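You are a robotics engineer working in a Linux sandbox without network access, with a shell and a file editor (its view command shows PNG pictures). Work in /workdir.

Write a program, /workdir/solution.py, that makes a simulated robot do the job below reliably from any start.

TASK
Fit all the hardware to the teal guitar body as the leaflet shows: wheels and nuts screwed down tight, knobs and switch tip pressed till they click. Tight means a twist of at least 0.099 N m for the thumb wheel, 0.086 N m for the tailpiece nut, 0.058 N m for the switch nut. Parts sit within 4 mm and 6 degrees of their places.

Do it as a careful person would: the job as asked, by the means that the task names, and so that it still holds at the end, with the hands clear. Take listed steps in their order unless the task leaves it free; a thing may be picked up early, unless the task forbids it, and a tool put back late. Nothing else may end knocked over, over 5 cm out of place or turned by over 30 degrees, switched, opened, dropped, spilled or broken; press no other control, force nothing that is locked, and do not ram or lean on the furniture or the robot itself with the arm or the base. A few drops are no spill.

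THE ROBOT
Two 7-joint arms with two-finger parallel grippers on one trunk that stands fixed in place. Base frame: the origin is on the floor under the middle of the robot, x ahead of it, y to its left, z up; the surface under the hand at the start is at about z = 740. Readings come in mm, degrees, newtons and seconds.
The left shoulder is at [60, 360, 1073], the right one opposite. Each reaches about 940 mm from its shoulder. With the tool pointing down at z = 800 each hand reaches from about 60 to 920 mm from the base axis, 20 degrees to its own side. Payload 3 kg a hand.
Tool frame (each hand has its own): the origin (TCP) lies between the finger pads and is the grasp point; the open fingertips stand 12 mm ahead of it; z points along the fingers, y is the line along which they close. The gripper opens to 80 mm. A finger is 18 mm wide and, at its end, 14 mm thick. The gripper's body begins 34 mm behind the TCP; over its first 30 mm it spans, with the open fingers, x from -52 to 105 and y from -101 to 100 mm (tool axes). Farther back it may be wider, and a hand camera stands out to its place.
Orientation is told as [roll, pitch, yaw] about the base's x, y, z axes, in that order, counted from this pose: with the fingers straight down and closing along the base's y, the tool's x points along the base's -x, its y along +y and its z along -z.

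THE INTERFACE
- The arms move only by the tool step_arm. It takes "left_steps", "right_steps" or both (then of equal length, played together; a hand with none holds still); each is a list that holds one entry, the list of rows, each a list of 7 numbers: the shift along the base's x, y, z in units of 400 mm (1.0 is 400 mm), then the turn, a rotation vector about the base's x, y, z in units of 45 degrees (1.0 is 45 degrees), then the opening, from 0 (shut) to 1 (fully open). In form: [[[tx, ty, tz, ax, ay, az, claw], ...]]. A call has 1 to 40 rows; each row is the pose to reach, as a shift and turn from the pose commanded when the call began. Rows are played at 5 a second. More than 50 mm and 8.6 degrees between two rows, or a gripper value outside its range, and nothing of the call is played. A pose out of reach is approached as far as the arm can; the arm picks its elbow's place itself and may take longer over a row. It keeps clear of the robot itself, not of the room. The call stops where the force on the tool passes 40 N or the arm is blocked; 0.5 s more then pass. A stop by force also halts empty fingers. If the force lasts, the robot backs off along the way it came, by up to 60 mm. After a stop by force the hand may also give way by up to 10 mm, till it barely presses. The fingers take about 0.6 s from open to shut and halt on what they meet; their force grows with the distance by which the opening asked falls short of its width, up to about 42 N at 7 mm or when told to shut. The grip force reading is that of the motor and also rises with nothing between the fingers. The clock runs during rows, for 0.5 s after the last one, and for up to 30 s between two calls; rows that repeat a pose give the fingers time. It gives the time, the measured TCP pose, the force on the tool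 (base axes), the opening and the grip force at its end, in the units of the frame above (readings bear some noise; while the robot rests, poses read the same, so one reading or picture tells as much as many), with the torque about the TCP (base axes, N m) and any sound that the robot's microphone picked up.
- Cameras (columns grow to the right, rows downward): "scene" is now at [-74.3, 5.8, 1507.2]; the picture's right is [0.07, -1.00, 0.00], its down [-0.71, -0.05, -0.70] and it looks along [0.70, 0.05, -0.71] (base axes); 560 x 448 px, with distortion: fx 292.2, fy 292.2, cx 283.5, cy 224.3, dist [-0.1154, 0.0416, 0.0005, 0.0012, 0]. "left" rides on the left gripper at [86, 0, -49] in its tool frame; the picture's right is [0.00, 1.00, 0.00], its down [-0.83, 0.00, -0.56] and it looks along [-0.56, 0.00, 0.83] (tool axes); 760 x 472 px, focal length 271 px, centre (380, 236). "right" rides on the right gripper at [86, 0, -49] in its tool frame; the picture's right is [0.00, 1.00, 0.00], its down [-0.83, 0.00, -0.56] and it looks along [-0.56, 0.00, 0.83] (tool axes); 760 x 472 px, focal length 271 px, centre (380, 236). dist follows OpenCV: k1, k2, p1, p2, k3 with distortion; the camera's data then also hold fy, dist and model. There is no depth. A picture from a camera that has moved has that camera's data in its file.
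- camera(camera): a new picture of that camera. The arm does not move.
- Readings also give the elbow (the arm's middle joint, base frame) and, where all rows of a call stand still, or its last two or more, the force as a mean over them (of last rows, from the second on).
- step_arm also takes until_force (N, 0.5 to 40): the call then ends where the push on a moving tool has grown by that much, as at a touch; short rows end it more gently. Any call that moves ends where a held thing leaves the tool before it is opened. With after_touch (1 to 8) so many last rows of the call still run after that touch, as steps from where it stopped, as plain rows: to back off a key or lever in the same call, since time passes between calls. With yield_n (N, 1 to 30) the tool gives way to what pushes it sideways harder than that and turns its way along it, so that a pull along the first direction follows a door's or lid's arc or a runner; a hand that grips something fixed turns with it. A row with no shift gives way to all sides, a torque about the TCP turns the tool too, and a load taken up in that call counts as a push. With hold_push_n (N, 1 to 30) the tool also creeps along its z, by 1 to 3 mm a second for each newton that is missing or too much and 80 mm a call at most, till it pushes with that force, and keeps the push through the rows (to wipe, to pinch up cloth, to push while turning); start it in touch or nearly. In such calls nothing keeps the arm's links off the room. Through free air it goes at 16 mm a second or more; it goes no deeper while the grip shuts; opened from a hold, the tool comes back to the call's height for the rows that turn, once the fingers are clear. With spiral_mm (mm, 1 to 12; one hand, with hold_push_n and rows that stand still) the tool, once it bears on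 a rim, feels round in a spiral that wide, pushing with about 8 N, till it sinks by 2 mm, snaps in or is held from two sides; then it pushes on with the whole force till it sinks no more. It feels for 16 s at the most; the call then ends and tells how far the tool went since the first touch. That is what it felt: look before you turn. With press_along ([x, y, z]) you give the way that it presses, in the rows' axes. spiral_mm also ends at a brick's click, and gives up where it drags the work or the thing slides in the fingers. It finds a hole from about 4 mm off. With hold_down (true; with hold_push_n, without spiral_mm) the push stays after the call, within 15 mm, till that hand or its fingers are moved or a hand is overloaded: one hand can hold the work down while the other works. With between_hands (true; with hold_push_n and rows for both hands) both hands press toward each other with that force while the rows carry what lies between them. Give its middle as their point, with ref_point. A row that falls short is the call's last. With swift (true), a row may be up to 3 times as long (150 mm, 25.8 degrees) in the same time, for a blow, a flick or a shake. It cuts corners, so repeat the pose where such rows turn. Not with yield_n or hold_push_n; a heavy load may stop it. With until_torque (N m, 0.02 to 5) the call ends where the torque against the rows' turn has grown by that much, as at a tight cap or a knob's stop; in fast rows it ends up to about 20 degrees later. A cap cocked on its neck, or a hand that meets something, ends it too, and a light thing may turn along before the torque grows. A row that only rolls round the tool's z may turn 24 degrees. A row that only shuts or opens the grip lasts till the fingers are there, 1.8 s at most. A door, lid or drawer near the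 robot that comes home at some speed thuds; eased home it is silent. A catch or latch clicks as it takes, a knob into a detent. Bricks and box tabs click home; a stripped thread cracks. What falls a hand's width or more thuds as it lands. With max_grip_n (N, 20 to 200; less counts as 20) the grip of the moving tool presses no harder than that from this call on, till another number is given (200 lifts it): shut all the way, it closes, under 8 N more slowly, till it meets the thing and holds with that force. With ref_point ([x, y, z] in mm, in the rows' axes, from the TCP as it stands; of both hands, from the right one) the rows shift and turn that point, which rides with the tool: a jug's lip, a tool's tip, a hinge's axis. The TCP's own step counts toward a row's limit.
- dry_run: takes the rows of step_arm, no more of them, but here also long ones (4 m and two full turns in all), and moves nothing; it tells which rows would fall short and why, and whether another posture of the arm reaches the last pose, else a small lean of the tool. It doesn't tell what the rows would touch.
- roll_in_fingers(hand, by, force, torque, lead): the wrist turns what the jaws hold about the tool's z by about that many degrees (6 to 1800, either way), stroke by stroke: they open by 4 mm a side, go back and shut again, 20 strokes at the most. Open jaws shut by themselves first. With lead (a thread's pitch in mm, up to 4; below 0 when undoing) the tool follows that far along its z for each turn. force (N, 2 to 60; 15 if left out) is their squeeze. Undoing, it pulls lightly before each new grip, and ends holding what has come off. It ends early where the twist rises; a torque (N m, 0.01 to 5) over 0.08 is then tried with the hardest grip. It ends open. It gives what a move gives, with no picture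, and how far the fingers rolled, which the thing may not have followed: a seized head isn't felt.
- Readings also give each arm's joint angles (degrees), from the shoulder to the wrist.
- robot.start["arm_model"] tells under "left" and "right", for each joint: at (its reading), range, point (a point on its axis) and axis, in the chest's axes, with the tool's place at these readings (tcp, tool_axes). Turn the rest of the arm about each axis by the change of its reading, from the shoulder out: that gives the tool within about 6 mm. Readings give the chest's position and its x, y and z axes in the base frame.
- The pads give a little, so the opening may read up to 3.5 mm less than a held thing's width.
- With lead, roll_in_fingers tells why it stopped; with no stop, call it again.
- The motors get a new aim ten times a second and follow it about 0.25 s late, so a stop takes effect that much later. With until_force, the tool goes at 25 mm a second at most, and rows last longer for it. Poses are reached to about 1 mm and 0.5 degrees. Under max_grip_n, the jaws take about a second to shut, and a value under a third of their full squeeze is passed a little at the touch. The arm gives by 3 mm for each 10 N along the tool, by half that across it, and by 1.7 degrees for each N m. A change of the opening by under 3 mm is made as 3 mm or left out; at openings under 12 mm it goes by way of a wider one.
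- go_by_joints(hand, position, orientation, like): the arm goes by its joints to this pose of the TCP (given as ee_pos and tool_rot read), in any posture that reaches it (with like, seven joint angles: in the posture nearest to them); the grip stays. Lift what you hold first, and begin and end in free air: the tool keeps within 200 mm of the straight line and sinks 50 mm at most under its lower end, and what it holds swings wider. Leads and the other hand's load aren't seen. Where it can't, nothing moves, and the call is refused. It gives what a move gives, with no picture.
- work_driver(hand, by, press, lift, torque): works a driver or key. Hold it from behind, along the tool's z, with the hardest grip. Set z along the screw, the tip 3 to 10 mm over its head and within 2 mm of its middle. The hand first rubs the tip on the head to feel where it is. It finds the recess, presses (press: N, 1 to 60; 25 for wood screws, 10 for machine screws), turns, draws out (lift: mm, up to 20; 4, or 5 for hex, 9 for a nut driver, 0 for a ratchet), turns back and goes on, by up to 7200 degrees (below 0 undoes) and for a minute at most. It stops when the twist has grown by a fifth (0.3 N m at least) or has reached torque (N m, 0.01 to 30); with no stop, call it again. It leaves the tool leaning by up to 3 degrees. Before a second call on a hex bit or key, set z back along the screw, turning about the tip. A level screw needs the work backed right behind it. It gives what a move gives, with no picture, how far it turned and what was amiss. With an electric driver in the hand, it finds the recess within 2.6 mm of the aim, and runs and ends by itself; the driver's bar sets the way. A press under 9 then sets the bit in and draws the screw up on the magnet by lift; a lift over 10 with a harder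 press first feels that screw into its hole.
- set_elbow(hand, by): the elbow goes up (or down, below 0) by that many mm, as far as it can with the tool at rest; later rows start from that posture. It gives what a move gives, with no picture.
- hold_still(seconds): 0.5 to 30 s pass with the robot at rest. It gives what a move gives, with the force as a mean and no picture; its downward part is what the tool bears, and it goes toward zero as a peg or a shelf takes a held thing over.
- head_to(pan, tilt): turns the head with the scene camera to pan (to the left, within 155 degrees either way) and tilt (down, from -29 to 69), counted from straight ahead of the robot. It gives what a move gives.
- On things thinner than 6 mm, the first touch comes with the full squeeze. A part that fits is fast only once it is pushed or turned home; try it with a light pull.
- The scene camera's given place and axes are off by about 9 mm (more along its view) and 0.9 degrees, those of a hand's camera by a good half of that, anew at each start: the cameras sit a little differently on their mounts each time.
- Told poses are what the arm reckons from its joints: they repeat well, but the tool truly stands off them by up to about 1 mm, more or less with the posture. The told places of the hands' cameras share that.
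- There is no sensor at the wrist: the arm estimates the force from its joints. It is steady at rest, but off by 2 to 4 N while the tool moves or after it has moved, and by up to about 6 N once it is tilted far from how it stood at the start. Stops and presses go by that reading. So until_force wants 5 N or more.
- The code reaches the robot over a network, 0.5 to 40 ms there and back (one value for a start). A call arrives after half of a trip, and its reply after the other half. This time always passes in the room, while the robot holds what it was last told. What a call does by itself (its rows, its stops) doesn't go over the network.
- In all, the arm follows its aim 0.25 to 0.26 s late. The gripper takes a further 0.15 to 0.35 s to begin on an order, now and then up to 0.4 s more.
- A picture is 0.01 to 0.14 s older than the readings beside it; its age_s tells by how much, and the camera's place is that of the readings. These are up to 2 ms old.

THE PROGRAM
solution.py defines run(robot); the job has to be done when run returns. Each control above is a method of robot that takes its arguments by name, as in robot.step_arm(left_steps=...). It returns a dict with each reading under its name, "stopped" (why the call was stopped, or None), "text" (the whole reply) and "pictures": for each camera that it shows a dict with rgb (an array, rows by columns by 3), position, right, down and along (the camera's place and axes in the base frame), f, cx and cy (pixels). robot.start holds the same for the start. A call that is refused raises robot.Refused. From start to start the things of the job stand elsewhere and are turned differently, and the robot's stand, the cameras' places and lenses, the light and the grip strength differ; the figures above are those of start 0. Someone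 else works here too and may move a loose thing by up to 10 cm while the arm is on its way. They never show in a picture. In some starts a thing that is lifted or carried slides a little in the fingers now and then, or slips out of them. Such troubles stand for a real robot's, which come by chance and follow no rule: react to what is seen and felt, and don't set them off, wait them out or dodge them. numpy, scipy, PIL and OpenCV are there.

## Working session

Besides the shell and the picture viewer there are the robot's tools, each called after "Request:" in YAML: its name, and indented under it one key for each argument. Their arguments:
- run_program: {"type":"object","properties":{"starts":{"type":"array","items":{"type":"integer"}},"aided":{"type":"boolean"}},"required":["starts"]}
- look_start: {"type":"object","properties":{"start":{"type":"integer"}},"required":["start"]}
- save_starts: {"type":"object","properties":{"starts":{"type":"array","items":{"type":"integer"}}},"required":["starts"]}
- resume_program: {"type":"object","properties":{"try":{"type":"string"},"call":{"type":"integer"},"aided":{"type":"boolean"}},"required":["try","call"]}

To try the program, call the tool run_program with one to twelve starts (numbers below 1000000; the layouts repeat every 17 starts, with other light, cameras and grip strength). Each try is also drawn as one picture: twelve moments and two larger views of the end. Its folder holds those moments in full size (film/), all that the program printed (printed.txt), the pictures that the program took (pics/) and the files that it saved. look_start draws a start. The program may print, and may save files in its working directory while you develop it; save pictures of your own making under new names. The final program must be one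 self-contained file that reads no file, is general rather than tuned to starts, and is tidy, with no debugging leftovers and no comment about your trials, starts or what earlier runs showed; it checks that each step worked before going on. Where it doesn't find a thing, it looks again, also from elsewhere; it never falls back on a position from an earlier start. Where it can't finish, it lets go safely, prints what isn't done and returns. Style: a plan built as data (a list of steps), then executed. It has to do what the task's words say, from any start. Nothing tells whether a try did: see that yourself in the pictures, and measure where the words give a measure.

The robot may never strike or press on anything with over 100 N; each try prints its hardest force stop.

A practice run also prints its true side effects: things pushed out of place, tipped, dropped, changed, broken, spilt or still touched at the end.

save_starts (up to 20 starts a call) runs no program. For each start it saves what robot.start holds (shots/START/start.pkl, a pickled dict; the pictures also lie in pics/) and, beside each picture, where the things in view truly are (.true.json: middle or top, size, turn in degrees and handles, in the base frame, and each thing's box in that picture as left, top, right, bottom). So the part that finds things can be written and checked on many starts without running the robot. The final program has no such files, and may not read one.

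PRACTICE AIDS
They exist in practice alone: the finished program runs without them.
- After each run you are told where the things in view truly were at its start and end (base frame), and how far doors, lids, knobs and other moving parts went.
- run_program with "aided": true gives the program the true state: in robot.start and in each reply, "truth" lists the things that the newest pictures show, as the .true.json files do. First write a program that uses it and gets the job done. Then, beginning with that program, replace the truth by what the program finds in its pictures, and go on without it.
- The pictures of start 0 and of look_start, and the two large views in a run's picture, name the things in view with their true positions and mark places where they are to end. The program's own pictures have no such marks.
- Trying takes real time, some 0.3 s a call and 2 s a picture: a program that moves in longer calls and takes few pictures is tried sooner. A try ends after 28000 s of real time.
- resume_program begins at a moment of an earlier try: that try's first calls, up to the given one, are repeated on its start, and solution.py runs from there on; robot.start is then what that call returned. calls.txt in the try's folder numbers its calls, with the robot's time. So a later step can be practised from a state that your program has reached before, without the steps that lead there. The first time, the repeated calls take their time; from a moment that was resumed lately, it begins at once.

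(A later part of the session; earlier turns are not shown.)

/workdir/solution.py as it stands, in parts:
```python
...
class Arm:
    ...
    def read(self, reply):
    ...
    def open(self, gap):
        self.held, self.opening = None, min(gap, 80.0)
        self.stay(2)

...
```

Request:
run_program:
  starts: [95,96,97,98,99,100,101,102,103,104,105,106]
  aided: false

```text
start 95: the program ran to its end; ended at 1425 s after 923 calls; force stops 0; side effects: none; picture: runs/035_start95/film.png
truly, at the start (base frame, mm): guitar body middle [559.0, -16.0, 775.0], turned -90.0 degrees; gold pickup middle [441.0, 300.0, 755.0], turned 116.0 degrees; pickup ring middle [681.0, 258.0, 744.0], turned -102.0 degrees; black pickup middle [569.0, 253.0, 755.0], turned 81.0 degrees; pickup ring middle [619.0, 444.0, 744.0], turned -10.0 degrees; guitar bridge middle [799.0, 171.0, 747.0], turned 119.0 degrees; tailpiece middle [778.0, 273.0, 746.0], turned 175.0 degrees; switch ring middle [541.0, -278.0, 759.0], turned -65.0 degrees; thumb wheel middle [430.0, -407.0, 744.0], turned 168.0 degrees; tailpiece nut middle [648.0, -286.0, 745.0], turned 156.0 degrees; thumb wheel middle [380.0, -31.0, 744.0], turned 85.0 degrees; tailpiece nut middle [814.0, -365.0, 745.0], turned -23.0 degrees; cream knob middle [535.0, -439.0, 748.0], turned -17.0 degrees; cream knob middle [620.0, -390.0, 748.0], turned -164.0 degrees; black knob middle [672.0, -451.0, 748.0], turned -101.0 degrees; black knob middle [413.0, -265.0, 748.0], turned 59.0 degrees
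truly, at the end (base frame, mm): guitar body middle [558.0, -17.0, 775.0], turned -90.0 degrees; gold pickup middle [559.0, -94.0, 781.0], turned 91.0 degrees; pickup ring middle [559.0, -93.0, 786.0], turned -89.0 degrees; black pickup middle [559.0, -12.0, 781.0], turned 90.0 degrees; pickup ring middle [560.0, -12.0, 786.0], turned -90.0 degrees; guitar bridge middle [559.0, 43.0, 800.0], turned 89.0 degrees; tailpiece middle [559.0, 95.0, 791.0], turned -90.0 degrees; switch ring middle [645.0, -137.0, 783.0], turned 25.0 degrees; thumb wheel middle [522.0, 43.0, 789.0], turned 124.0 degrees; tailpiece nut middle [518.0, 94.0, 802.0], turned 97.0 degrees; thumb wheel middle [596.0, 43.0, 789.0], turned -107.0 degrees; tailpiece nut middle [600.0, 95.0, 802.0], turned 165.0 degrees; cream knob middle [463.0, 20.0, 793.0], turned -17.0 degrees; cream knob middle [471.0, 98.0, 793.0], turned 152.0 degrees; black knob middle [434.0, 64.0, 793.0], turned -96.0 degrees; black knob middle [459.0, 138.0, 793.0], turned 15.0 degrees
thumb wheel: tight at 0.18 N m, with a full grip
thumb wheel: tight at 0.17 N m, with a firm grip
tailpiece nut: tight at 0.17 N m, with a firm grip
tailpiece nut: tight at 0.15 N m, with a firm grip
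switch nut: tight at 0.13 N m, with a firm grip
All the hardware is fitted.

start 96: the program ran to its end; ended at 1475 s after 952 calls; force stops 0; side effects: none; picture: runs/035_start96/film.png
truly, at the start (base frame, mm): guitar body middle [665.0, 82.0, 775.0], turned -90.0 degrees; gold pickup middle [604.0, 338.0, 755.0], turned -75.0 degrees; pickup ring middle [734.0, 351.0, 744.0], turned 80.0 degrees; black pickup middle [609.0, 508.0, 755.0], turned 159.0 degrees; pickup ring middle [523.0, 456.0, 744.0], turned 164.0 degrees; guitar bridge middle [679.0, 420.0, 747.0], turned 87.0 degrees; tailpiece middle [818.0, 442.0, 746.0], turned -124.0 degrees; switch ring middle [611.0, -304.0, 759.0], turned -104.0 degrees; thumb wheel middle [637.0, -364.0, 744.0], turned 18.0 degrees; tailpiece nut middle [594.0, -238.0, 745.0], turned -152.0 degrees; thumb wheel middle [675.0, -232.0, 744.0], turned 18.0 degrees; tailpiece nut middle [647.0, -148.0, 745.0], turned -125.0 degrees; cream knob middle [728.0, -154.0, 748.0], turned 60.0 degrees; cream knob middle [541.0, -259.0, 748.0], turned 38.0 degrees; black knob middle [569.0, -150.0, 748.0], turned -179.0 degrees; black knob middle [491.0, -301.0, 748.0], turned 111.0 degrees
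truly, at the end (base frame, mm): guitar body middle [664.0, 82.0, 775.0], turned -90.0 degrees; gold pickup middle [664.0, 5.0, 781.0], turned -90.0 degrees; pickup ring middle [666.0, 87.0, 786.0], turned 90.0 degrees; black pickup middle [665.0, 87.0, 781.0], turned 90.0 degrees; pickup ring middle [665.0, 5.0, 786.0], turned 90.0 degrees; guitar bridge middle [666.0, 142.0, 800.0], turned 90.0 degrees; tailpiece middle [665.0, 194.0, 791.0], turned -90.0 degrees; switch ring middle [751.0, -39.0, 783.0], turned -1.0 degrees; thumb wheel middle [628.0, 142.0, 789.0], turned -9.0 degrees; tailpiece nut middle [625.0, 194.0, 802.0], turned 103.0 degrees; thumb wheel middle [702.0, 142.0, 789.0], turned -147.0 degrees; tailpiece nut middle [707.0, 194.0, 802.0], turned 63.0 degrees; cream knob middle [578.0, 198.0, 793.0], turned 0.0 degrees; cream knob middle [569.0, 120.0, 793.0], turned 8.0 degrees; black knob middle [566.0, 238.0, 793.0], turned 136.0 degrees; black knob middle [540.0, 164.0, 793.0], turned 81.0 degrees
thumb wheel: tight at 0.27 N m, with a full grip
thumb wheel: tight at 0.25 N m, with a full grip
tailpiece nut: tight at 0.15 N m, with a firm grip
tailpiece nut: tight at 0.22 N m, with a full grip
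switch nut: tight at 0.17 N m, with a full grip
All the hardware is fitted.

start 97: the program ran to its end; ended at 1518 s after 996 calls; force stops 0; side effects: none; picture: runs/035_start97/film.png
truly, at the start (base frame, mm): guitar body middle [574.0, -2.0, 775.0], turned -93.0 degrees; gold pickup middle [474.0, 449.0, 755.0], turned -87.0 degrees; pickup ring middle [717.0, 394.0, 744.0], turned -29.0 degrees; black pickup middle [451.0, 375.0, 755.0], turned -85.0 degrees; pickup ring middle [574.0, 305.0, 744.0], turned -16.0 degrees; guitar bridge middle [828.0, 237.0, 747.0], turned -37.0 degrees; tailpiece middle [841.0, 323.0, 746.0], turned 91.0 degrees; switch ring middle [579.0, -373.0, 759.0], turned -78.0 degrees; thumb wheel middle [382.0, -25.0, 744.0], turned -137.0 degrees; tailpiece nut middle [635.0, -363.0, 745.0], turned 91.0 degrees; thumb wheel middle [401.0, -266.0, 744.0], turned 121.0 degrees; tailpiece nut middle [556.0, -284.0, 745.0], turned 114.0 degrees; cream knob middle [473.0, -383.0, 748.0], turned 35.0 degrees; cream knob middle [748.0, -411.0, 748.0], turned 12.0 degrees; black knob middle [521.0, -424.0, 748.0], turned 3.0 degrees; black knob middle [450.0, -243.0, 748.0], turned -156.0 degrees
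truly, at the end (base frame, mm): guitar body middle [573.0, -4.0, 775.0], turned -93.0 degrees; gold pickup middle [570.0, -81.0, 781.0], turned -93.0 degrees; pickup ring middle [575.0, 1.0, 786.0], turned -93.0 degrees; black pickup middle [574.0, 0.0, 781.0], turned -93.0 degrees; pickup ring middle [570.0, -81.0, 786.0], turned -93.0 degrees; guitar bridge middle [577.0, 55.0, 800.0], turned -93.0 degrees; tailpiece middle [580.0, 108.0, 791.0], turned 87.0 degrees; switch ring middle [654.0, -129.0, 783.0], turned 24.0 degrees; tailpiece nut middle [621.0, 106.0, 802.0], turned -57.0 degrees; thumb wheel middle [614.0, 54.0, 789.0], turned -46.0 degrees; tailpiece nut middle [539.0, 110.0, 802.0], turned 42.0 degrees; cream knob middle [480.0, 39.0, 793.0], turned 18.0 degrees; cream knob middle [492.0, 116.0, 793.0], turned -37.0 degrees; black knob middle [453.0, 84.0, 793.0], turned 1.0 degrees; black knob middle [482.0, 157.0, 793.0], turned 157.0 degrees; switch nut middle [654.0, -128.0, 788.0], turned -13.0 degrees
thumb wheel: tight at 0.22 N m, with a full grip
thumb wheel: tight at 0.21 N m, with a full grip
tailpiece nut: tight at 0.16 N m, with a full grip
tailpiece nut: tight at 0.21 N m, with a full grip
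switch nut: tight at 0.15 N m, with a full grip
All the hardware is fitted.

start 98: the program ran to its end; ended at 1552 s after 1020 calls; force stops 0; side effects: none; picture: runs/035_start98/film.png
truly, at the start (base frame, mm): guitar body middle [449.0, -69.0, 775.0], turned -88.0 degrees; gold pickup middle [383.0, 362.0, 755.0], turned -105.0 degrees; pickup ring middle [425.0, 195.0, 744.0], turned 152.0 degrees; black pickup middle [384.0, 286.0, 755.0], turned -92.0 degrees; pickup ring middle [316.0, 197.0, 744.0], turned 168.0 degrees; guitar bridge middle [631.0, 331.0, 747.0], turned -160.0 degrees; tailpiece middle [521.0, 296.0, 746.0], turned 152.0 degrees; switch ring middle [352.0, -345.0, 759.0], turned -68.0 degrees; thumb wheel middle [534.0, -296.0, 744.0], turned -68.0 degrees; tailpiece nut middle [332.0, -433.0, 745.0], turned -110.0 degrees; thumb wheel middle [362.0, -493.0, 744.0], turned 71.0 degrees; tailpiece nut middle [527.0, -359.0, 745.0], turned 160.0 degrees; cream knob middle [552.0, -425.0, 748.0], turned -93.0 degrees; cream knob middle [293.0, -368.0, 748.0], turned 103.0 degrees; black knob middle [452.0, -340.0, 748.0], turned 9.0 degrees; black knob middle [710.0, -459.0, 748.0], turned -45.0 degrees
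truly, at the end (base frame, mm): guitar body middle [449.0, -69.0, 775.0], turned -88.0 degrees; gold pickup middle [452.0, -147.0, 781.0], turned -89.0 degrees; pickup ring middle [449.0, -64.0, 786.0], turned 92.0 degrees; black pickup middle [449.0, -64.0, 781.0], turned -88.0 degrees; pickup ring middle [452.0, -146.0, 786.0], turned -89.0 degrees; guitar bridge middle [449.0, -10.0, 800.0], turned -88.0 degrees; tailpiece middle [446.0, 43.0, 791.0], turned 91.0 degrees; switch ring middle [539.0, -187.0, 783.0], turned 38.0 degrees; thumb wheel middle [485.0, -8.0, 789.0], turned 130.0 degrees; tailpiece nut middle [487.0, 44.0, 802.0], turned -162.0 degrees; thumb wheel middle [411.0, -10.0, 789.0], turned 58.0 degrees; tailpiece nut middle [405.0, 41.0, 802.0], turned 107.0 degrees; cream knob middle [358.0, 44.0, 793.0], turned -106.0 degrees; cream knob middle [353.0, -34.0, 793.0], turned 91.0 degrees; black knob middle [345.0, 84.0, 793.0], turned -17.0 degrees; black knob middle [322.0, 9.0, 793.0], turned -116.0 degrees
thumb wheel: tight at 0.18 N m, with a firm grip
thumb wheel: tight at 0.18 N m, with a firm grip
tailpiece nut: tight at 0.24 N m, with a full grip
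tailpiece nut: tight at 0.17 N m, with a firm grip
pickup ring: the pickup ring has left the fingers; looking again
switch nut: tight at 0.15 N m, with a firm grip
black knob: the black knob has left the fingers; looking again
All the hardware is fitted.

start 99: the program ran to its end; ended at 1524 s after 970 calls; force stops 0; side effects: none; picture: runs/035_start99/film.png
truly, at the start (base frame, mm): guitar body middle [515.0, -68.0, 775.0], turned -90.0 degrees; gold pickup middle [425.0, 224.0, 755.0], turned 115.0 degrees; pickup ring middle [502.0, 417.0, 744.0], turned -169.0 degrees; black pickup middle [589.0, 218.0, 755.0], turned -168.0 degrees; pickup ring middle [602.0, 397.0, 744.0], turned -110.0 degrees; guitar bridge middle [695.0, 171.0, 747.0], turned 90.0 degrees; tailpiece middle [722.0, 250.0, 746.0], turned -174.0 degrees; switch ring middle [481.0, -431.0, 759.0], turned -95.0 degrees; thumb wheel middle [583.0, -357.0, 744.0], turned -25.0 degrees; tailpiece nut middle [342.0, -454.0, 745.0], turned -133.0 degrees; thumb wheel middle [449.0, -335.0, 744.0], turned 145.0 degrees; tailpiece nut middle [319.0, -117.0, 745.0], turned 77.0 degrees; cream knob middle [524.0, -368.0, 748.0], turned -162.0 degrees; cream knob middle [392.0, -457.0, 748.0], turned 146.0 degrees; black knob middle [349.0, -504.0, 748.0], turned 100.0 degrees; black knob middle [334.0, -231.0, 748.0], turned 22.0 degrees
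truly, at the end (base frame, mm): guitar body middle [515.0, -68.0, 775.0], turned -90.0 degrees; gold pickup middle [515.0, -145.0, 781.0], turned 90.0 degrees; pickup ring middle [516.0, -63.0, 786.0], turned -90.0 degrees; black pickup middle [515.0, -63.0, 781.0], turned -90.0 degrees; pickup ring middle [516.0, -144.0, 786.0], turned -90.0 degrees; guitar bridge middle [517.0, -8.0, 800.0], turned -90.0 degrees; tailpiece middle [516.0, 45.0, 791.0], turned -90.0 degrees; switch ring middle [601.0, -189.0, 783.0], turned 25.0 degrees; thumb wheel middle [479.0, -8.0, 789.0], turned -68.0 degrees; tailpiece nut middle [475.0, 44.0, 802.0], turned -163.0 degrees; thumb wheel middle [553.0, -8.0, 789.0], turned -9.0 degrees; tailpiece nut middle [557.0, 44.0, 802.0], turned -27.0 degrees; cream knob middle [420.0, -30.0, 793.0], turned -178.0 degrees; cream knob middle [428.0, 48.0, 793.0], turned 131.0 degrees; black knob middle [391.0, 14.0, 793.0], turned 117.0 degrees; black knob middle [416.0, 88.0, 793.0], turned -54.0 degrees
thumb wheel: tight at 0.19 N m, with a full grip
thumb wheel: tight at 0.23 N m, with a full grip
tailpiece nut: tight at 0.14 N m, with a full grip
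tailpiece nut: tight at 0.19 N m, with a full grip
switch nut: tight at 0.22 N m, with a full grip
All the hardware is fitted.

start 100: the program ran to its end; ended at 1528 s after 997 calls; force stops 1, the hardest at 40 N; side effects: none; picture: runs/035_start100/film.png
truly, at the start (base frame, mm): guitar body middle [618.0, -65.0, 775.0], turned -91.0 degrees; gold pickup middle [509.0, 216.0, 755.0], turned -67.0 degrees; pickup ring middle [494.0, 390.0, 744.0], turned -165.0 degrees; black pickup middle [676.0, 199.0, 755.0], turned 2.0 degrees; pickup ring middle [693.0, 354.0, 744.0], turned 32.0 degrees; guitar bridge middle [821.0, 108.0, 747.0], turned 173.0 degrees; tailpiece middle [861.0, 315.0, 746.0], turned 133.0 degrees; switch ring middle [508.0, -451.0, 759.0], turned -82.0 degrees; thumb wheel middle [642.0, -479.0, 744.0], turned -84.0 degrees; tailpiece nut middle [662.0, -354.0, 745.0], turned -130.0 degrees; thumb wheel middle [564.0, -370.0, 744.0], turned -48.0 degrees; tailpiece nut middle [588.0, -531.0, 745.0], turned -107.0 degrees; cream knob middle [468.0, -525.0, 748.0], turned 93.0 degrees; cream knob middle [581.0, -429.0, 748.0], turned 113.0 degrees; black knob middle [599.0, -296.0, 748.0], turned 166.0 degrees; black knob middle [482.0, -349.0, 748.0], turned 92.0 degrees
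truly, at the end (base frame, mm): guitar body middle [617.0, -65.0, 775.0], turned -91.0 degrees; gold pickup middle [617.0, -141.0, 781.0], turned -91.0 degrees; pickup ring middle [618.0, -61.0, 786.0], turned -91.0 degrees; black pickup middle [618.0, -60.0, 781.0], turned 89.0 degrees; pickup ring middle [618.0, -141.0, 786.0], turned 89.0 degrees; guitar bridge middle [619.0, -5.0, 800.0], turned -91.0 degrees; tailpiece middle [619.0, 47.0, 791.0], turned -91.0 degrees; switch ring middle [702.0, -186.0, 783.0], turned 36.0 degrees; thumb wheel middle [582.0, -5.0, 789.0], turned -119.0 degrees; tailpiece nut middle [660.0, 46.0, 802.0], turned 158.0 degrees; thumb wheel middle [656.0, -6.0, 789.0], turned 162.0 degrees; tailpiece nut middle [578.0, 47.0, 802.0], turned -160.0 degrees; cream knob middle [532.0, 52.0, 793.0], turned 62.0 degrees; cream knob middle [523.0, -26.0, 793.0], turned 114.0 degrees; black knob middle [520.0, 92.0, 793.0], turned 120.0 degrees; black knob middle [494.0, 18.0, 793.0], turned 79.0 degrees
thumb wheel: tight at 0.22 N m, with a full grip
thumb wheel: tight at 0.17 N m, with a full grip
tailpiece nut: tight at 0.14 N m, with a full grip
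tailpiece nut: tight at 0.16 N m, with a full grip
switch nut: tight at 0.23 N m, with a full grip
All the hardware is fitted.

start 101: the program ran to its end; ended at 2186 s after 1448 calls; force stops 0; side effects: none; picture: runs/035_start101/film.png
truly, at the start (base frame, mm): guitar body middle [516.0, -89.0, 775.0], turned -90.0 degrees; gold pickup middle [484.0, 166.0, 755.0], turned -96.0 degrees; pickup ring middle [596.0, 213.0, 744.0], turned -29.0 degrees; black pickup middle [445.0, 356.0, 755.0], turned 54.0 degrees; pickup ring middle [589.0, 425.0, 744.0], turned 82.0 degrees; guitar bridge middle [770.0, 138.0, 747.0], turned 154.0 degrees; tailpiece middle [352.0, 256.0, 746.0], turned 139.0 degrees; switch ring middle [497.0, -472.0, 759.0], turned -73.0 degrees; thumb wheel middle [360.0, -373.0, 744.0], turned 103.0 degrees; tailpiece nut middle [617.0, -505.0, 745.0], turned -80.0 degrees; thumb wheel middle [614.0, -335.0, 744.0], turned 166.0 degrees; tailpiece nut middle [308.0, -297.0, 745.0], turned -119.0 degrees; cream knob middle [333.0, -138.0, 748.0], turned 143.0 degrees; cream knob middle [317.0, -228.0, 748.0], turned 169.0 degrees; black knob middle [562.0, -475.0, 748.0], turned -69.0 degrees; black knob middle [723.0, -418.0, 748.0], turned -56.0 degrees
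truly, at the end (base frame, mm): guitar body middle [514.0, -90.0, 775.0], turned -89.0 degrees; gold pickup middle [516.0, -167.0, 781.0], turned -89.0 degrees; pickup ring middle [516.0, -167.0, 786.0], turned -89.0 degrees; black pickup middle [515.0, -85.0, 781.0], turned 90.0 degrees; pickup ring middle [515.0, -86.0, 786.0], turned 90.0 degrees; guitar bridge middle [515.0, -30.0, 800.0], turned -89.0 degrees; tailpiece middle [514.0, 22.0, 791.0], turned 90.0 degrees; switch ring middle [603.0, -209.0, 783.0], turned 46.0 degrees; thumb wheel middle [552.0, -30.0, 789.0], turned -46.0 degrees; tailpiece nut middle [473.0, 22.0, 802.0], turned -119.0 degrees; tailpiece nut middle [555.0, 23.0, 802.0], turned 151.0 degrees; cream knob middle [419.0, -53.0, 793.0], turned 88.0 degrees; cream knob middle [426.0, 25.0, 793.0], turned 91.0 degrees; black knob middle [413.0, 65.0, 793.0], turned -81.0 degrees; black knob middle [389.0, -10.0, 793.0], turned 4.0 degrees; switch nut middle [603.0, -209.0, 788.0], turned 148.0 degrees
thumb wheel: tight at 0.19 N m, with a full grip
thumb wheel: tight at 0.24 N m, with a firm grip
tailpiece nut: tight at 0.15 N m, with a firm grip
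tailpiece nut: tight at 0.15 N m, with a full grip
switch nut: the switch nut has left the fingers; looking again
switch nut: the switch nut has left the fingers; looking again
switch nut: tight at 0.13 N m, with a full grip
switch tip: the switch tip has left the fingers; looking again
All the hardware is fitted.

start 102: the program ran to its end; ended at 1591 s after 1045 calls; force stops 1, the hardest at 41 N; side effects: none; picture: runs/035_start102/film.png
truly, at the start (base frame, mm): guitar body middle [621.0, 81.0, 775.0], turned 90.0 degrees; gold pickup middle [765.0, 524.0, 755.0], turned -18.0 degrees; pickup ring middle [745.0, 356.0, 744.0], turned 104.0 degrees; black pickup middle [929.0, 378.0, 755.0], turned 4.0 degrees; pickup ring middle [559.0, 343.0, 744.0], turned 142.0 degrees; guitar bridge middle [845.0, 345.0, 747.0], turned -7.0 degrees; tailpiece middle [636.0, 486.0, 746.0], turned 162.0 degrees; switch ring middle [638.0, -309.0, 759.0], turned -78.0 degrees; thumb wheel middle [545.0, -201.0, 744.0], turned 77.0 degrees; tailpiece nut middle [688.0, -189.0, 745.0], turned -15.0 degrees; thumb wheel middle [819.0, -276.0, 744.0], turned 132.0 degrees; tailpiece nut middle [704.0, -251.0, 745.0], turned 51.0 degrees; cream knob middle [615.0, -177.0, 748.0], turned 106.0 degrees; cream knob middle [490.0, -151.0, 748.0], turned -121.0 degrees; black knob middle [491.0, -362.0, 748.0], turned 21.0 degrees; black knob middle [781.0, -217.0, 748.0], turned 64.0 degrees
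truly, at the end (base frame, mm): guitar body middle [620.0, 80.0, 775.0], turned 90.0 degrees; gold pickup middle [618.0, 157.0, 781.0], turned -91.0 degrees; pickup ring middle [619.0, 74.0, 786.0], turned 90.0 degrees; black pickup middle [618.0, 74.0, 781.0], turned 90.0 degrees; pickup ring middle [619.0, 156.0, 786.0], turned 89.0 degrees; guitar bridge middle [620.0, 19.0, 800.0], turned -90.0 degrees; tailpiece middle [619.0, -32.0, 791.0], turned 90.0 degrees; switch ring middle [532.0, 201.0, 783.0], turned -107.0 degrees; thumb wheel middle [656.0, 20.0, 789.0], turned -175.0 degrees; tailpiece nut middle [659.0, -32.0, 802.0], turned 63.0 degrees; thumb wheel middle [582.0, 20.0, 789.0], turned 177.0 degrees; tailpiece nut middle [577.0, -32.0, 802.0], turned 92.0 degrees; cream knob middle [706.0, -36.0, 793.0], turned -134.0 degrees; cream knob middle [715.0, 42.0, 793.0], turned -1.0 degrees; black knob middle [718.0, -76.0, 793.0], turned 122.0 degrees; black knob middle [743.0, -3.0, 793.0], turned -176.0 degrees
thumb wheel: tight at 0.17 N m, with a firm grip
thumb wheel: tight at 0.19 N m, with a full grip
tailpiece nut: tight at 0.17 N m, with a firm grip
tailpiece nut: tight at 0.19 N m, with a full grip
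switch nut: tight at 0.23 N m, with a full grip
switch tip: the switch tip did not click; looking again
All the hardware is fitted.

start 103: the program ran to its end; ended at 1518 s after 998 calls; force stops 1, the hardest at 40 N; side effects: none; picture: runs/035_start103/film.png
truly, at the start (base frame, mm): guitar body middle [653.0, 75.0, 775.0], turned -87.0 degrees; gold pickup middle [535.0, 333.0, 755.0], turned -172.0 degrees; pickup ring middle [634.0, 384.0, 744.0], turned 140.0 degrees; black pickup middle [684.0, 542.0, 755.0], turned -55.0 degrees; pickup ring middle [727.0, 438.0, 744.0], turned -4.0 degrees; guitar bridge middle [834.0, 491.0, 747.0], turned -142.0 degrees; tailpiece middle [926.0, 437.0, 746.0], turned -7.0 degrees; switch ring middle [595.0, -329.0, 759.0], turned -119.0 degrees; thumb wheel middle [655.0, -215.0, 744.0], turned -124.0 degrees; tailpiece nut middle [694.0, -296.0, 745.0], turned 150.0 degrees; thumb wheel middle [685.0, -168.0, 744.0], turned -98.0 degrees; tailpiece nut middle [508.0, -284.0, 745.0], turned 171.0 degrees; cream knob middle [751.0, -278.0, 748.0], turned -29.0 degrees; cream knob middle [901.0, -244.0, 748.0], turned -82.0 degrees; black knob middle [799.0, -271.0, 748.0], turned 4.0 degrees; black knob middle [567.0, -192.0, 748.0], turned 171.0 degrees
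truly, at the end (base frame, mm): guitar body middle [652.0, 75.0, 775.0], turned -87.0 degrees; gold pickup middle [657.0, -2.0, 781.0], turned -87.0 degrees; pickup ring middle [658.0, -1.0, 786.0], turned 93.0 degrees; black pickup middle [652.0, 80.0, 781.0], turned -86.0 degrees; pickup ring middle [653.0, 80.0, 786.0], turned -87.0 degrees; guitar bridge middle [651.0, 134.0, 800.0], turned -87.0 degrees; tailpiece middle [648.0, 187.0, 791.0], turned -86.0 degrees; switch ring middle [746.0, -40.0, 783.0], turned -11.0 degrees; thumb wheel middle [687.0, 136.0, 789.0], turned 75.0 degrees; tailpiece nut middle [606.0, 184.0, 802.0], turned 97.0 degrees; thumb wheel middle [613.0, 132.0, 789.0], turned -151.0 degrees; tailpiece nut middle [688.0, 189.0, 802.0], turned 5.0 degrees; cream knob middle [559.0, 185.0, 793.0], turned -71.0 degrees; cream knob middle [555.0, 107.0, 793.0], turned -109.0 degrees; black knob middle [524.0, 149.0, 793.0], turned -2.0 degrees; black knob middle [544.0, 225.0, 793.0], turned 114.0 degrees
thumb wheel: tight at 0.20 N m, with a full grip
thumb wheel: tight at 0.20 N m, with a full grip
tailpiece nut: tight at 0.15 N m, with a firm grip
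tailpiece nut: tight at 0.16 N m, with a firm grip
switch nut: tight at 0.13 N m, with a firm grip
All the hardware is fitted.

start 104: the program ran to its end; ended at 1469 s after 957 calls; force stops 1, the hardest at 40 N; side effects: none; picture: runs/035_start104/film.png
truly, at the start (base frame, mm): guitar body middle [459.0, -15.0, 775.0], turned -90.0 degrees; gold pickup middle [410.0, 268.0, 755.0], turned 178.0 degrees; pickup ring middle [497.0, 422.0, 744.0], turned -26.0 degrees; black pickup middle [352.0, 410.0, 755.0], turned 42.0 degrees; pickup ring middle [635.0, 397.0, 744.0], turned -161.0 degrees; guitar bridge middle [739.0, 208.0, 747.0], turned -18.0 degrees; tailpiece middle [590.0, 280.0, 746.0], turned 129.0 degrees; switch ring middle [383.0, -282.0, 759.0], turned -66.0 degrees; thumb wheel middle [279.0, -95.0, 744.0], turned -26.0 degrees; tailpiece nut middle [519.0, -341.0, 745.0], turned -180.0 degrees; thumb wheel middle [577.0, -327.0, 744.0], turned 6.0 degrees; tailpiece nut middle [389.0, -339.0, 745.0], turned -11.0 degrees; cream knob middle [447.0, -462.0, 748.0], turned 131.0 degrees; cream knob middle [450.0, -273.0, 748.0], turned -87.0 degrees; black knob middle [470.0, -337.0, 748.0], turned 56.0 degrees; black knob middle [456.0, -391.0, 748.0], turned -22.0 degrees
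truly, at the end (base frame, mm): guitar body middle [457.0, -17.0, 775.0], turned -90.0 degrees; gold pickup middle [458.0, -94.0, 781.0], turned -90.0 degrees; pickup ring middle [458.0, -11.0, 786.0], turned -90.0 degrees; black pickup middle [459.0, -12.0, 781.0], turned 90.0 degrees; pickup ring middle [458.0, -93.0, 786.0], turned -91.0 degrees; guitar bridge middle [459.0, 43.0, 800.0], turned -90.0 degrees; tailpiece middle [459.0, 95.0, 791.0], turned 89.0 degrees; switch ring middle [545.0, -136.0, 783.0], turned 23.0 degrees; thumb wheel middle [421.0, 43.0, 789.0], turned -117.0 degrees; tailpiece nut middle [417.0, 95.0, 802.0], turned 140.0 degrees; thumb wheel middle [495.0, 43.0, 789.0], turned -128.0 degrees; tailpiece nut middle [499.0, 95.0, 802.0], turned 138.0 degrees; cream knob middle [370.0, 99.0, 793.0], turned 116.0 degrees; cream knob middle [362.0, 21.0, 793.0], turned -118.0 degrees; black knob middle [333.0, 65.0, 793.0], turned 30.0 degrees; black knob middle [358.0, 139.0, 793.0], turned -52.0 degrees
thumb wheel: tight at 0.21 N m, with a full grip
thumb wheel: tight at 0.17 N m, with a firm grip
bridge: the fingers did not get hold of the bridge; looking again
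tailpiece nut: tight at 0.17 N m, with a full grip
tailpiece nut: tight at 0.17 N m, with a firm grip
switch nut: tight at 0.17 N m, with a full grip
All the hardware is fitted.

start 105: the program ran to its end; ended at 1406 s after 925 calls; force stops 0; side effects: none; picture: runs/035_start105/film.png
truly, at the start (base frame, mm): guitar body middle [497.0, -20.0, 775.0], turned -91.0 degrees; gold pickup middle [421.0, 233.0, 755.0], turned -155.0 degrees; pickup ring middle [523.0, 454.0, 744.0], turned -2.0 degrees; black pickup middle [343.0, 373.0, 755.0], turned 61.0 degrees; pickup ring middle [470.0, 352.0, 744.0], turned -74.0 degrees; guitar bridge middle [687.0, 244.0, 747.0], turned -68.0 degrees; tailpiece middle [671.0, 340.0, 746.0], turned 52.0 degrees; switch ring middle [430.0, -417.0, 759.0], turned -80.0 degrees; thumb wheel middle [726.0, -463.0, 744.0], turned 95.0 degrees; tailpiece nut middle [559.0, -433.0, 745.0], turned -154.0 degrees; thumb wheel middle [352.0, -335.0, 744.0], turned -75.0 degrees; tailpiece nut middle [604.0, -379.0, 745.0], turned -18.0 degrees; cream knob middle [416.0, -267.0, 748.0], turned -99.0 degrees; cream knob middle [363.0, -401.0, 748.0], turned -24.0 degrees; black knob middle [526.0, -297.0, 748.0], turned 83.0 degrees; black knob middle [712.0, -347.0, 748.0], turned -19.0 degrees
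truly, at the end (base frame, mm): guitar body middle [496.0, -20.0, 775.0], turned -91.0 degrees; gold pickup middle [495.0, -97.0, 781.0], turned -91.0 degrees; pickup ring middle [495.0, -96.0, 786.0], turned -91.0 degrees; black pickup middle [497.0, -16.0, 781.0], turned 89.0 degrees; pickup ring middle [497.0, -15.0, 786.0], turned -91.0 degrees; guitar bridge middle [498.0, 39.0, 800.0], turned -91.0 degrees; tailpiece middle [499.0, 92.0, 791.0], turned 89.0 degrees; switch ring middle [580.0, -143.0, 783.0], turned 37.0 degrees; thumb wheel middle [535.0, 39.0, 789.0], turned -42.0 degrees; tailpiece nut middle [458.0, 92.0, 802.0], turned 177.0 degrees; thumb wheel middle [461.0, 40.0, 789.0], turned -121.0 degrees; tailpiece nut middle [540.0, 91.0, 802.0], turned -167.0 degrees; cream knob middle [402.0, 19.0, 793.0], turned -130.0 degrees; cream knob middle [411.0, 97.0, 793.0], turned -55.0 degrees; black knob middle [400.0, 137.0, 793.0], turned 36.0 degrees; black knob middle [373.0, 64.0, 793.0], turned -66.0 degrees
thumb wheel: tight at 0.28 N m, with a full grip
thumb wheel: tight at 0.19 N m, with a firm grip
tailpiece nut: tight at 0.16 N m, with a firm grip
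tailpiece nut: tight at 0.16 N m, with a firm grip
switch nut: tight at 0.15 N m, with a firm grip
All the hardware is fitted.

start 106: the program ran to its end; ended at 1511 s after 985 calls; force stops 0; side effects: none; picture: runs/035_start106/film.png
truly, at the start (base frame, mm): guitar body middle [495.0, 6.0, 775.0], turned -84.0 degrees; gold pickup middle [557.0, 365.0, 755.0], turned 154.0 degrees; pickup ring middle [385.0, 276.0, 744.0], turned 93.0 degrees; black pickup middle [405.0, 350.0, 755.0], turned -92.0 degrees; pickup ring middle [434.0, 481.0, 744.0], turned -106.0 degrees; guitar bridge middle [773.0, 388.0, 747.0], turned 43.0 degrees; tailpiece middle [782.0, 163.0, 746.0], turned 107.0 degrees; switch ring middle [405.0, -399.0, 759.0], turned -79.0 degrees; thumb wheel middle [494.0, -247.0, 744.0], turned -55.0 degrees; tailpiece nut middle [382.0, -281.0, 745.0], turned -139.0 degrees; thumb wheel middle [539.0, -422.0, 744.0], turned 138.0 degrees; tailpiece nut middle [447.0, -285.0, 745.0], turned 139.0 degrees; cream knob middle [476.0, -377.0, 748.0], turned -112.0 degrees; cream knob middle [618.0, -384.0, 748.0], turned 16.0 degrees; black knob middle [555.0, -327.0, 748.0], turned 90.0 degrees; black knob middle [615.0, -254.0, 748.0], turned 81.0 degrees
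truly, at the end (base frame, mm): guitar body middle [493.0, 4.0, 775.0], turned -84.0 degrees; gold pickup middle [503.0, -72.0, 781.0], turned 96.0 degrees; pickup ring middle [494.0, 9.0, 786.0], turned 96.0 degrees; black pickup middle [493.0, 9.0, 781.0], turned -84.0 degrees; pickup ring middle [502.0, -71.0, 786.0], turned -84.0 degrees; guitar bridge middle [488.0, 64.0, 800.0], turned -83.0 degrees; tailpiece middle [482.0, 116.0, 791.0], turned 96.0 degrees; switch ring middle [592.0, -106.0, 783.0], turned 31.0 degrees; thumb wheel middle [451.0, 59.0, 789.0], turned -104.0 degrees; tailpiece nut middle [441.0, 110.0, 802.0], turned 149.0 degrees; thumb wheel middle [525.0, 67.0, 789.0], turned -6.0 degrees; tailpiece nut middle [523.0, 119.0, 802.0], turned 69.0 degrees; cream knob middle [395.0, 31.0, 793.0], turned -121.0 degrees; cream knob middle [394.0, 109.0, 793.0], turned -7.0 degrees; black knob middle [378.0, 148.0, 793.0], turned 56.0 degrees; black knob middle [361.0, 72.0, 793.0], turned 57.0 degrees
thumb wheel: tight at 0.18 N m, with a firm grip
thumb wheel: tight at 0.21 N m, with a firm grip
tailpiece nut: tight at 0.19 N m, with a firm grip
tailpiece nut: tight at 0.18 N m, with a firm grip
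switch nut: tight at 0.18 N m, with a firm grip
black knob: the black knob has left the fingers; looking again
All the hardware is fitted.
```

```bash
cd /workdir; cat chk34.py; cat tips.py
```

```text
import numpy as np, glob, cv2
from solution import *
D={
83:((616,-65,-91),"gp 615 -142 781 -91;r 617 -61 786 -91;bp 617 -60 781 89;r 616 -142 786 89;br 618 -5 800 -91;tp 619 46 791 -91;sr 701 -187 783;w 581 -5 789;n 660 46 802;w 655 -6 789;n 578 48 802;ck 522 -26 793;ck 531 52 793;bk 520 92 793;bk 494 19 793"),
84:((516,-89,-90),"gp 517 -166 781 -90;r 517 -84 786 -89;bp 516 -84 781 90;r 517 -166 786 90;br 518 -30 800 -89;tp 516 23 791 90;sr 603 -208 783;w 554 -29 789;n 557 23 802;w 480 -30 789;n 475 22 802;ck 421 -52 793;ck 428 26 793;bk 416 66 793;bk 391 -8 793"),
85:((620,79,90),"gp 619 156 781 -90;r 619 74 786 89;bp 619 74 781 90;r 620 155 786 90;br 619 19 800 -91;tp 619 -33 791 89;sr 533 199 783;w 656 19 789;n 578 -33 802;w 582 19 789;n 660 -33 802;ck 707 -37 793;ck 715 41 793;bk 719 -77 793;bk 744 -3 793"),
86:((652,74,-87),"gp 657 -3 781 -87;r 657 -3 786 93;bp 653 79 781 -87;r 654 79 786 -87;br 651 133 800 -87;tp 648 186 791 -88;sr 746 -41 783;w 687 135 789;n 688 187 802;w 613 131 789;n 607 183 802;ck 556 106 793;ck 559 185 793;bk 524 149 793;bk 545 224 793"),
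87:((458,-16,-90),"gp 458 -93 781 -90;r 458 -93 786 -90;bp 459 -11 781 90;r 460 -12 786 -90;br 458 44 800 -90;tp 459 96 791 90;sr 545 -137 783;w 421 44 789;n 499 96 802;w 495 44 789;n 417 96 802;ck 370 100 793;ck 363 22 793;bk 358 140 793;bk 333 65 793"),
88:((497,-21,-91),"gp 496 -97 781 -90;r 496 -97 786 -91;bp 498 -15 781 89;r 498 -16 786 -91;br 499 40 800 -91;tp 500 92 791 89;sr 582 -142 783;w 536 39 789;n 458 92 802;w 462 40 789;n 540 91 802;ck 411 96 793;ck 402 18 793;bk 400 137 793;bk 374 63 793"),
89:((494,5,-84),"gp 503 -71 781 96;r 495 9 786 96;bp 495 9 781 -84;r 504 -72 786 -84;br 489 64 800 96;tp 484 117 791 96;sr 594 -106 783;n 442 111 802;n 524 120 802;ck 396 32 793;ck 395 110 793;bk 379 149 793;bk 362 72 793;sn 594 -105 788;st 594 -105 809"),
90:((462,-62,-88),"gp 465 -139 781 -88;r 465 -139 786 -88;bp 462 -58 781 92;r 461 -58 786 92;br 461 -3 800 92;tp 460 50 791 91;sr 552 -180 783;w 498 -2 789;n 419 48 802;w 424 -4 789;n 501 51 802;ck 372 51 793;ck 366 -27 793;bk 335 16 793;bk 358 90 793"),
91:((477,-63,-91),"gp 477 -141 781 89;r 479 -59 786 89;bp 478 -59 781 -91;r 476 -140 786 89;br 479 -3 800 89;tp 481 48 791 -91;sr 562 -185 783;w 443 -3 789;n 522 47 802;w 517 -4 789;n 440 49 802;ck 393 54 793;ck 383 -23 793;bk 355 21 793;bk 382 95 793"),
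92:((563,-19,-90),"gp 565 -95 781 90;r 564 -13 786 90;bp 563 -14 781 -90;r 564 -96 786 90;br 565 41 800 90;tp 564 94 791 90;sr 650 -138 783;w 601 41 789;n 523 93 802;n 605 93 802;ck 468 19 793;ck 476 97 793;bk 439 63 793;bk 464 137 793;sn 651 -138 788"),
93:((438,-27,-92),"gp 436 -104 781 88;r 440 -22 786 -92;bp 439 -21 781 88;r 436 -104 786 -92;br 442 32 800 -92;tp 444 84 791 -92;sr 521 -151 783;w 404 34 789;n 402 86 802;w 478 31 789;n 484 83 802;ck 355 92 793;ck 345 14 793;bk 317 59 793;bk 345 132 793"),
94:((550,8,-85),"gp 557 -69 781 95;r 550 13 786 -85;bp 550 13 781 95;r 557 -68 786 -85;br 546 67 800 -85;tp 541 120 791 -85;sr 647 -105 783;n 582 123 802;n 500 116 802;ck 452 37 793;ck 453 115 793;bk 438 154 793;bk 419 78 793;sn 647 -105 788;st 647 -105 809")}
K=dict(gp=GOLD_PICKUP,bp=BLACK_PICKUP,r=PICKUP_RING,br=BRIDGE,tp=TAILPIECE,sr=SWITCH_RING,w=WHEEL,n=TAILPIECE_NUT,ck=CREAM_KNOB,bk=BLACK_KNOB,sn=SWITCH_NUT,st=SWITCH_TIP)
tiles=[]
for k,((x,y,h),s) in D.items():
    F=pose((x,y,782),h)@pose((-4.6,1,0)); worst=wy=0
    for e in s.split(';'):
        n,*v=e.split(); v=list(map(float,v)); p=within(F,v[:3])
        worst=max(worst,min(apart(p,st.place) for st in PLAN if st.kind is K[n]))
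        if len(v)>3: wy=max(wy,abs(wrap(v[3]-h,180)))
    print(k,'worst offset',round(worst,1),'worst yaw',wy)
    fs=sorted(glob.glob(f'runs/034_start{k}/pics/*_right.png')+glob.glob(f'runs/034_start{k}/pics/*_left.png'),key=lambda f:int(f.split('/')[-1].split('_')[0]))
    t=cv2.resize(cv2.imread(fs[-1]),(570,354)); cv2.putText(t,str(k),(5,25),0,0.9,(0,255,255),2); tiles.append(t)
cv2.imwrite('v/end34.png',np.vstack([np.hstack(tiles[i:i+3]) for i in range(0,12,3)]))
import numpy as np, glob, json, cv2, sys
from solution import *
from multiprocessing import Pool
RUN=sys.argv[1]; ks=range(int(sys.argv[2]),int(sys.argv[2])+12)
def V(f):
    j=json.load(open(f[:-3]+'json')); j['rgb']=cv2.imread(f)[...,::-1].copy(); return View(j)
def one(k):
    fs=sorted(glob.glob(f'runs/{RUN}_start{k}/pics/*_right.png')+glob.glob(f'runs/{RUN}_start{k}/pics/*_left.png'),key=lambda f:int(f.split('/')[-1].split('_')[0]))
    fs=[f for f in fs if '/000_' not in f]
    v=V(fs[0]); b=Body(None); F,sh=b.search(v,v.eye[:2]+(85,0),90,range(0,360,3))
    P=lambda f:np.array(json.load(open(f[:-3]+'json'))['position'])
    c=[f for f in fs[-90:] if np.linalg.norm(P(f)-carry(F,(*SWITCH,25)))<135 and abs(V(f).project(carry(F,(*SWITCH,18)))[0]-380)<60]
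    if not c: return np.zeros((300,300,3),np.uint8)
    u,w=V(c[-1]).project(carry(F,(*SWITCH,18)))
    t=cv2.resize(cv2.getRectSubPix(cv2.imread(c[-1]),(140,140),(float(u),float(w))),(300,300),interpolation=cv2.INTER_CUBIC)
    cv2.putText(t,str(k),(5,25),0,0.9,(0,255,255),2); return t
if __name__=='__main__':
    tiles=Pool(4).map(one,ks)
    cv2.imwrite('v/tips.png',np.vstack([np.hstack(tiles[i:i+4]) for i in range(0,12,4)]))
```

```bash
cd /workdir && python3 - <<'E'
s=open('chk34.py').read()
D='''D={
95:((558,-17,-90),"gp 559 -94 781 91;r 559 -93 786 -89;bp 559 -12 781 90;r 560 -12 786 -90;br 559 43 800 89;tp 559 95 791 -90;sr 645 -137 783;w 522 43 789;n 518 94 802;w 596 43 789;n 600 95 802;ck 463 20 793;ck 471 98 793;bk 434 64 793;bk 459 138 793"),
96:((664,82,-90),"gp 664 5 781 -90;r 666 87 786 90;bp 665 87 781 90;r 665 5 786 90;br 666 142 800 90;tp 665 194 791 -90;sr 751 -39 783;w 628 142 789;n 625 194 802;w 702 142 789;n 707 194 802;ck 578 198 793;ck 569 120 793;bk 566 238 793;bk 540 164 793"),
97:((573,-4,-93),"gp 570 -81 781 -93;r 575 1 786 -93;bp 574 0 781 -93;r 570 -81 786 -93;br 577 55 800 -93;tp 580 108 791 87;sr 654 -129 783;n 621 106 802;w 614 54 789;n 539 110 802;ck 480 39 793;ck 492 116 793;bk 453 84 793;bk 482 157 793;sn 654 -128 788"),
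98:((449,-69,-88),"gp 452 -147 781 -89;r 449 -64 786 92;bp 449 -64 781 -88;r 452 -146 786 -89;br 449 -10 800 -88;tp 446 43 791 91;sr 539 -187 783;w 485 -8 789;n 487 44 802;w 411 -10 789;n 405 41 802;ck 358 44 793;ck 353 -34 793;bk 345 84 793;bk 322 9 793"),
99:((515,-68,-90),"gp 515 -145 781 90;r 516 -63 786 -90;bp 515 -63 781 -90;r 516 -144 786 -90;br 517 -8 800 -90;tp 516 45 791 -90;sr 601 -189 783;w 479 -8 789;n 475 44 802;w 553 -8 789;n 557 44 802;ck 420 -30 793;ck 428 48 793;bk 391 14 793;bk 416 88 793"),
100:((617,-65,-91),"gp 617 -141 781 -91;r 618 -61 786 -91;bp 618 -60 781 89;r 618 -141 786 89;br 619 -5 800 -91;tp 619 47 791 -91;sr 702 -186 783;w 582 -5 789;n 660 46 802;w 656 -6 789;n 578 47 802;ck 532 52 793;ck 523 -26 793;bk 520 92 793;bk 494 18 793"),
101:((514,-90,-89),"gp 516 -167 781 -89;r 516 -167 786 -89;bp 515 -85 781 90;r 515 -86 786 90;br 515 -30 800 -89;tp 514 22 791 90;sr 603 -209 783;w 552 -30 789;n 473 22 802;n 555 23 802;ck 419 -53 793;ck 426 25 793;bk 413 65 793;bk 389 -10 793;sn 603 -209 788"),
102:((620,80,90),"gp 618 157 781 -91;r 619 74 786 90;bp 618 74 781 90;r 619 156 786 89;br 620 19 800 -90;tp 619 -32 791 90;sr 532 201 783;w 656 20 789;n 659 -32 802;w 582 20 789;n 577 -32 802;ck 706 -36 793;ck 715 42 793;bk 718 -76 793;bk 743 -3 793"),
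103:((652,75,-87),"gp 657 -2 781 -87;r 658 -1 786 93;bp 652 80 781 -86;r 653 80 786 -87;br 651 134 800 -87;tp 648 187 791 -86;sr 746 -40 783;w 687 136 789;n 606 184 802;w 613 132 789;n 688 189 802;ck 559 185 793;ck 555 107 793;bk 524 149 793;bk 544 225 793"),
104:((457,-17,-90),"gp 458 -94 781 -90;r 458 -11 786 -90;bp 459 -12 781 90;r 458 -93 786 -91;br 459 43 800 -90;tp 459 95 791 89;sr 545 -136 783;w 421 43 789;n 417 95 802;w 495 43 789;n 499 95 802;ck 370 99 793;ck 362 21 793;bk 333 65 793;bk 358 139 793"),
105:((496,-20,-91),"gp 495 -97 781 -91;r 495 -96 786 -91;bp 497 -16 781 89;r 497 -15 786 -91;br 498 39 800 -91;tp 499 92 791 89;sr 580 -143 783;w 535 39 789;n 458 92 802;w 461 40 789;n 540 91 802;ck 402 19 793;ck 411 97 793;bk 400 137 793;bk 373 64 793"),
106:((493,4,-84),"gp 503 -72 781 96;r 494 9 786 96;bp 493 9 781 -84;r 502 -71 786 -84;br 488 64 800 -83;tp 482 116 791 96;sr 592 -106 783;w 451 59 789;n 441 110 802;w 525 67 789;n 523 119 802;ck 395 31 793;ck 394 109 793;bk 378 148 793;bk 361 72 793")}
'''
s=s[:s.index('D={')]+D+s[s.index('K=dict'):]
open('chk35.py','w').write(s.replace('034_','035_').replace('end34','end35'))
E
python3 chk35.py && python3 tips.py 035 95 && cmp solution.py runs/035_start95/solution.py && echo "same file as tried"
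```

```text
95 worst offset 1.4 worst yaw 1.0
96 worst offset 1.1 worst yaw 0
97 worst offset 0.9 worst yaw 0
98 worst offset 1.4 worst yaw 1.0
99 worst offset 1.4 worst yaw 0
100 worst offset 1.9 worst yaw 0
101 worst offset 1.5 worst yaw 1.0
102 worst offset 1.9 worst yaw 1.0
103 worst offset 1.6 worst yaw 1.0
104 worst offset 1.7 worst yaw 1.0
105 worst offset 1.5 worst yaw 0
106 worst offset 1.9 worst yaw 1.0
same file as tried
```

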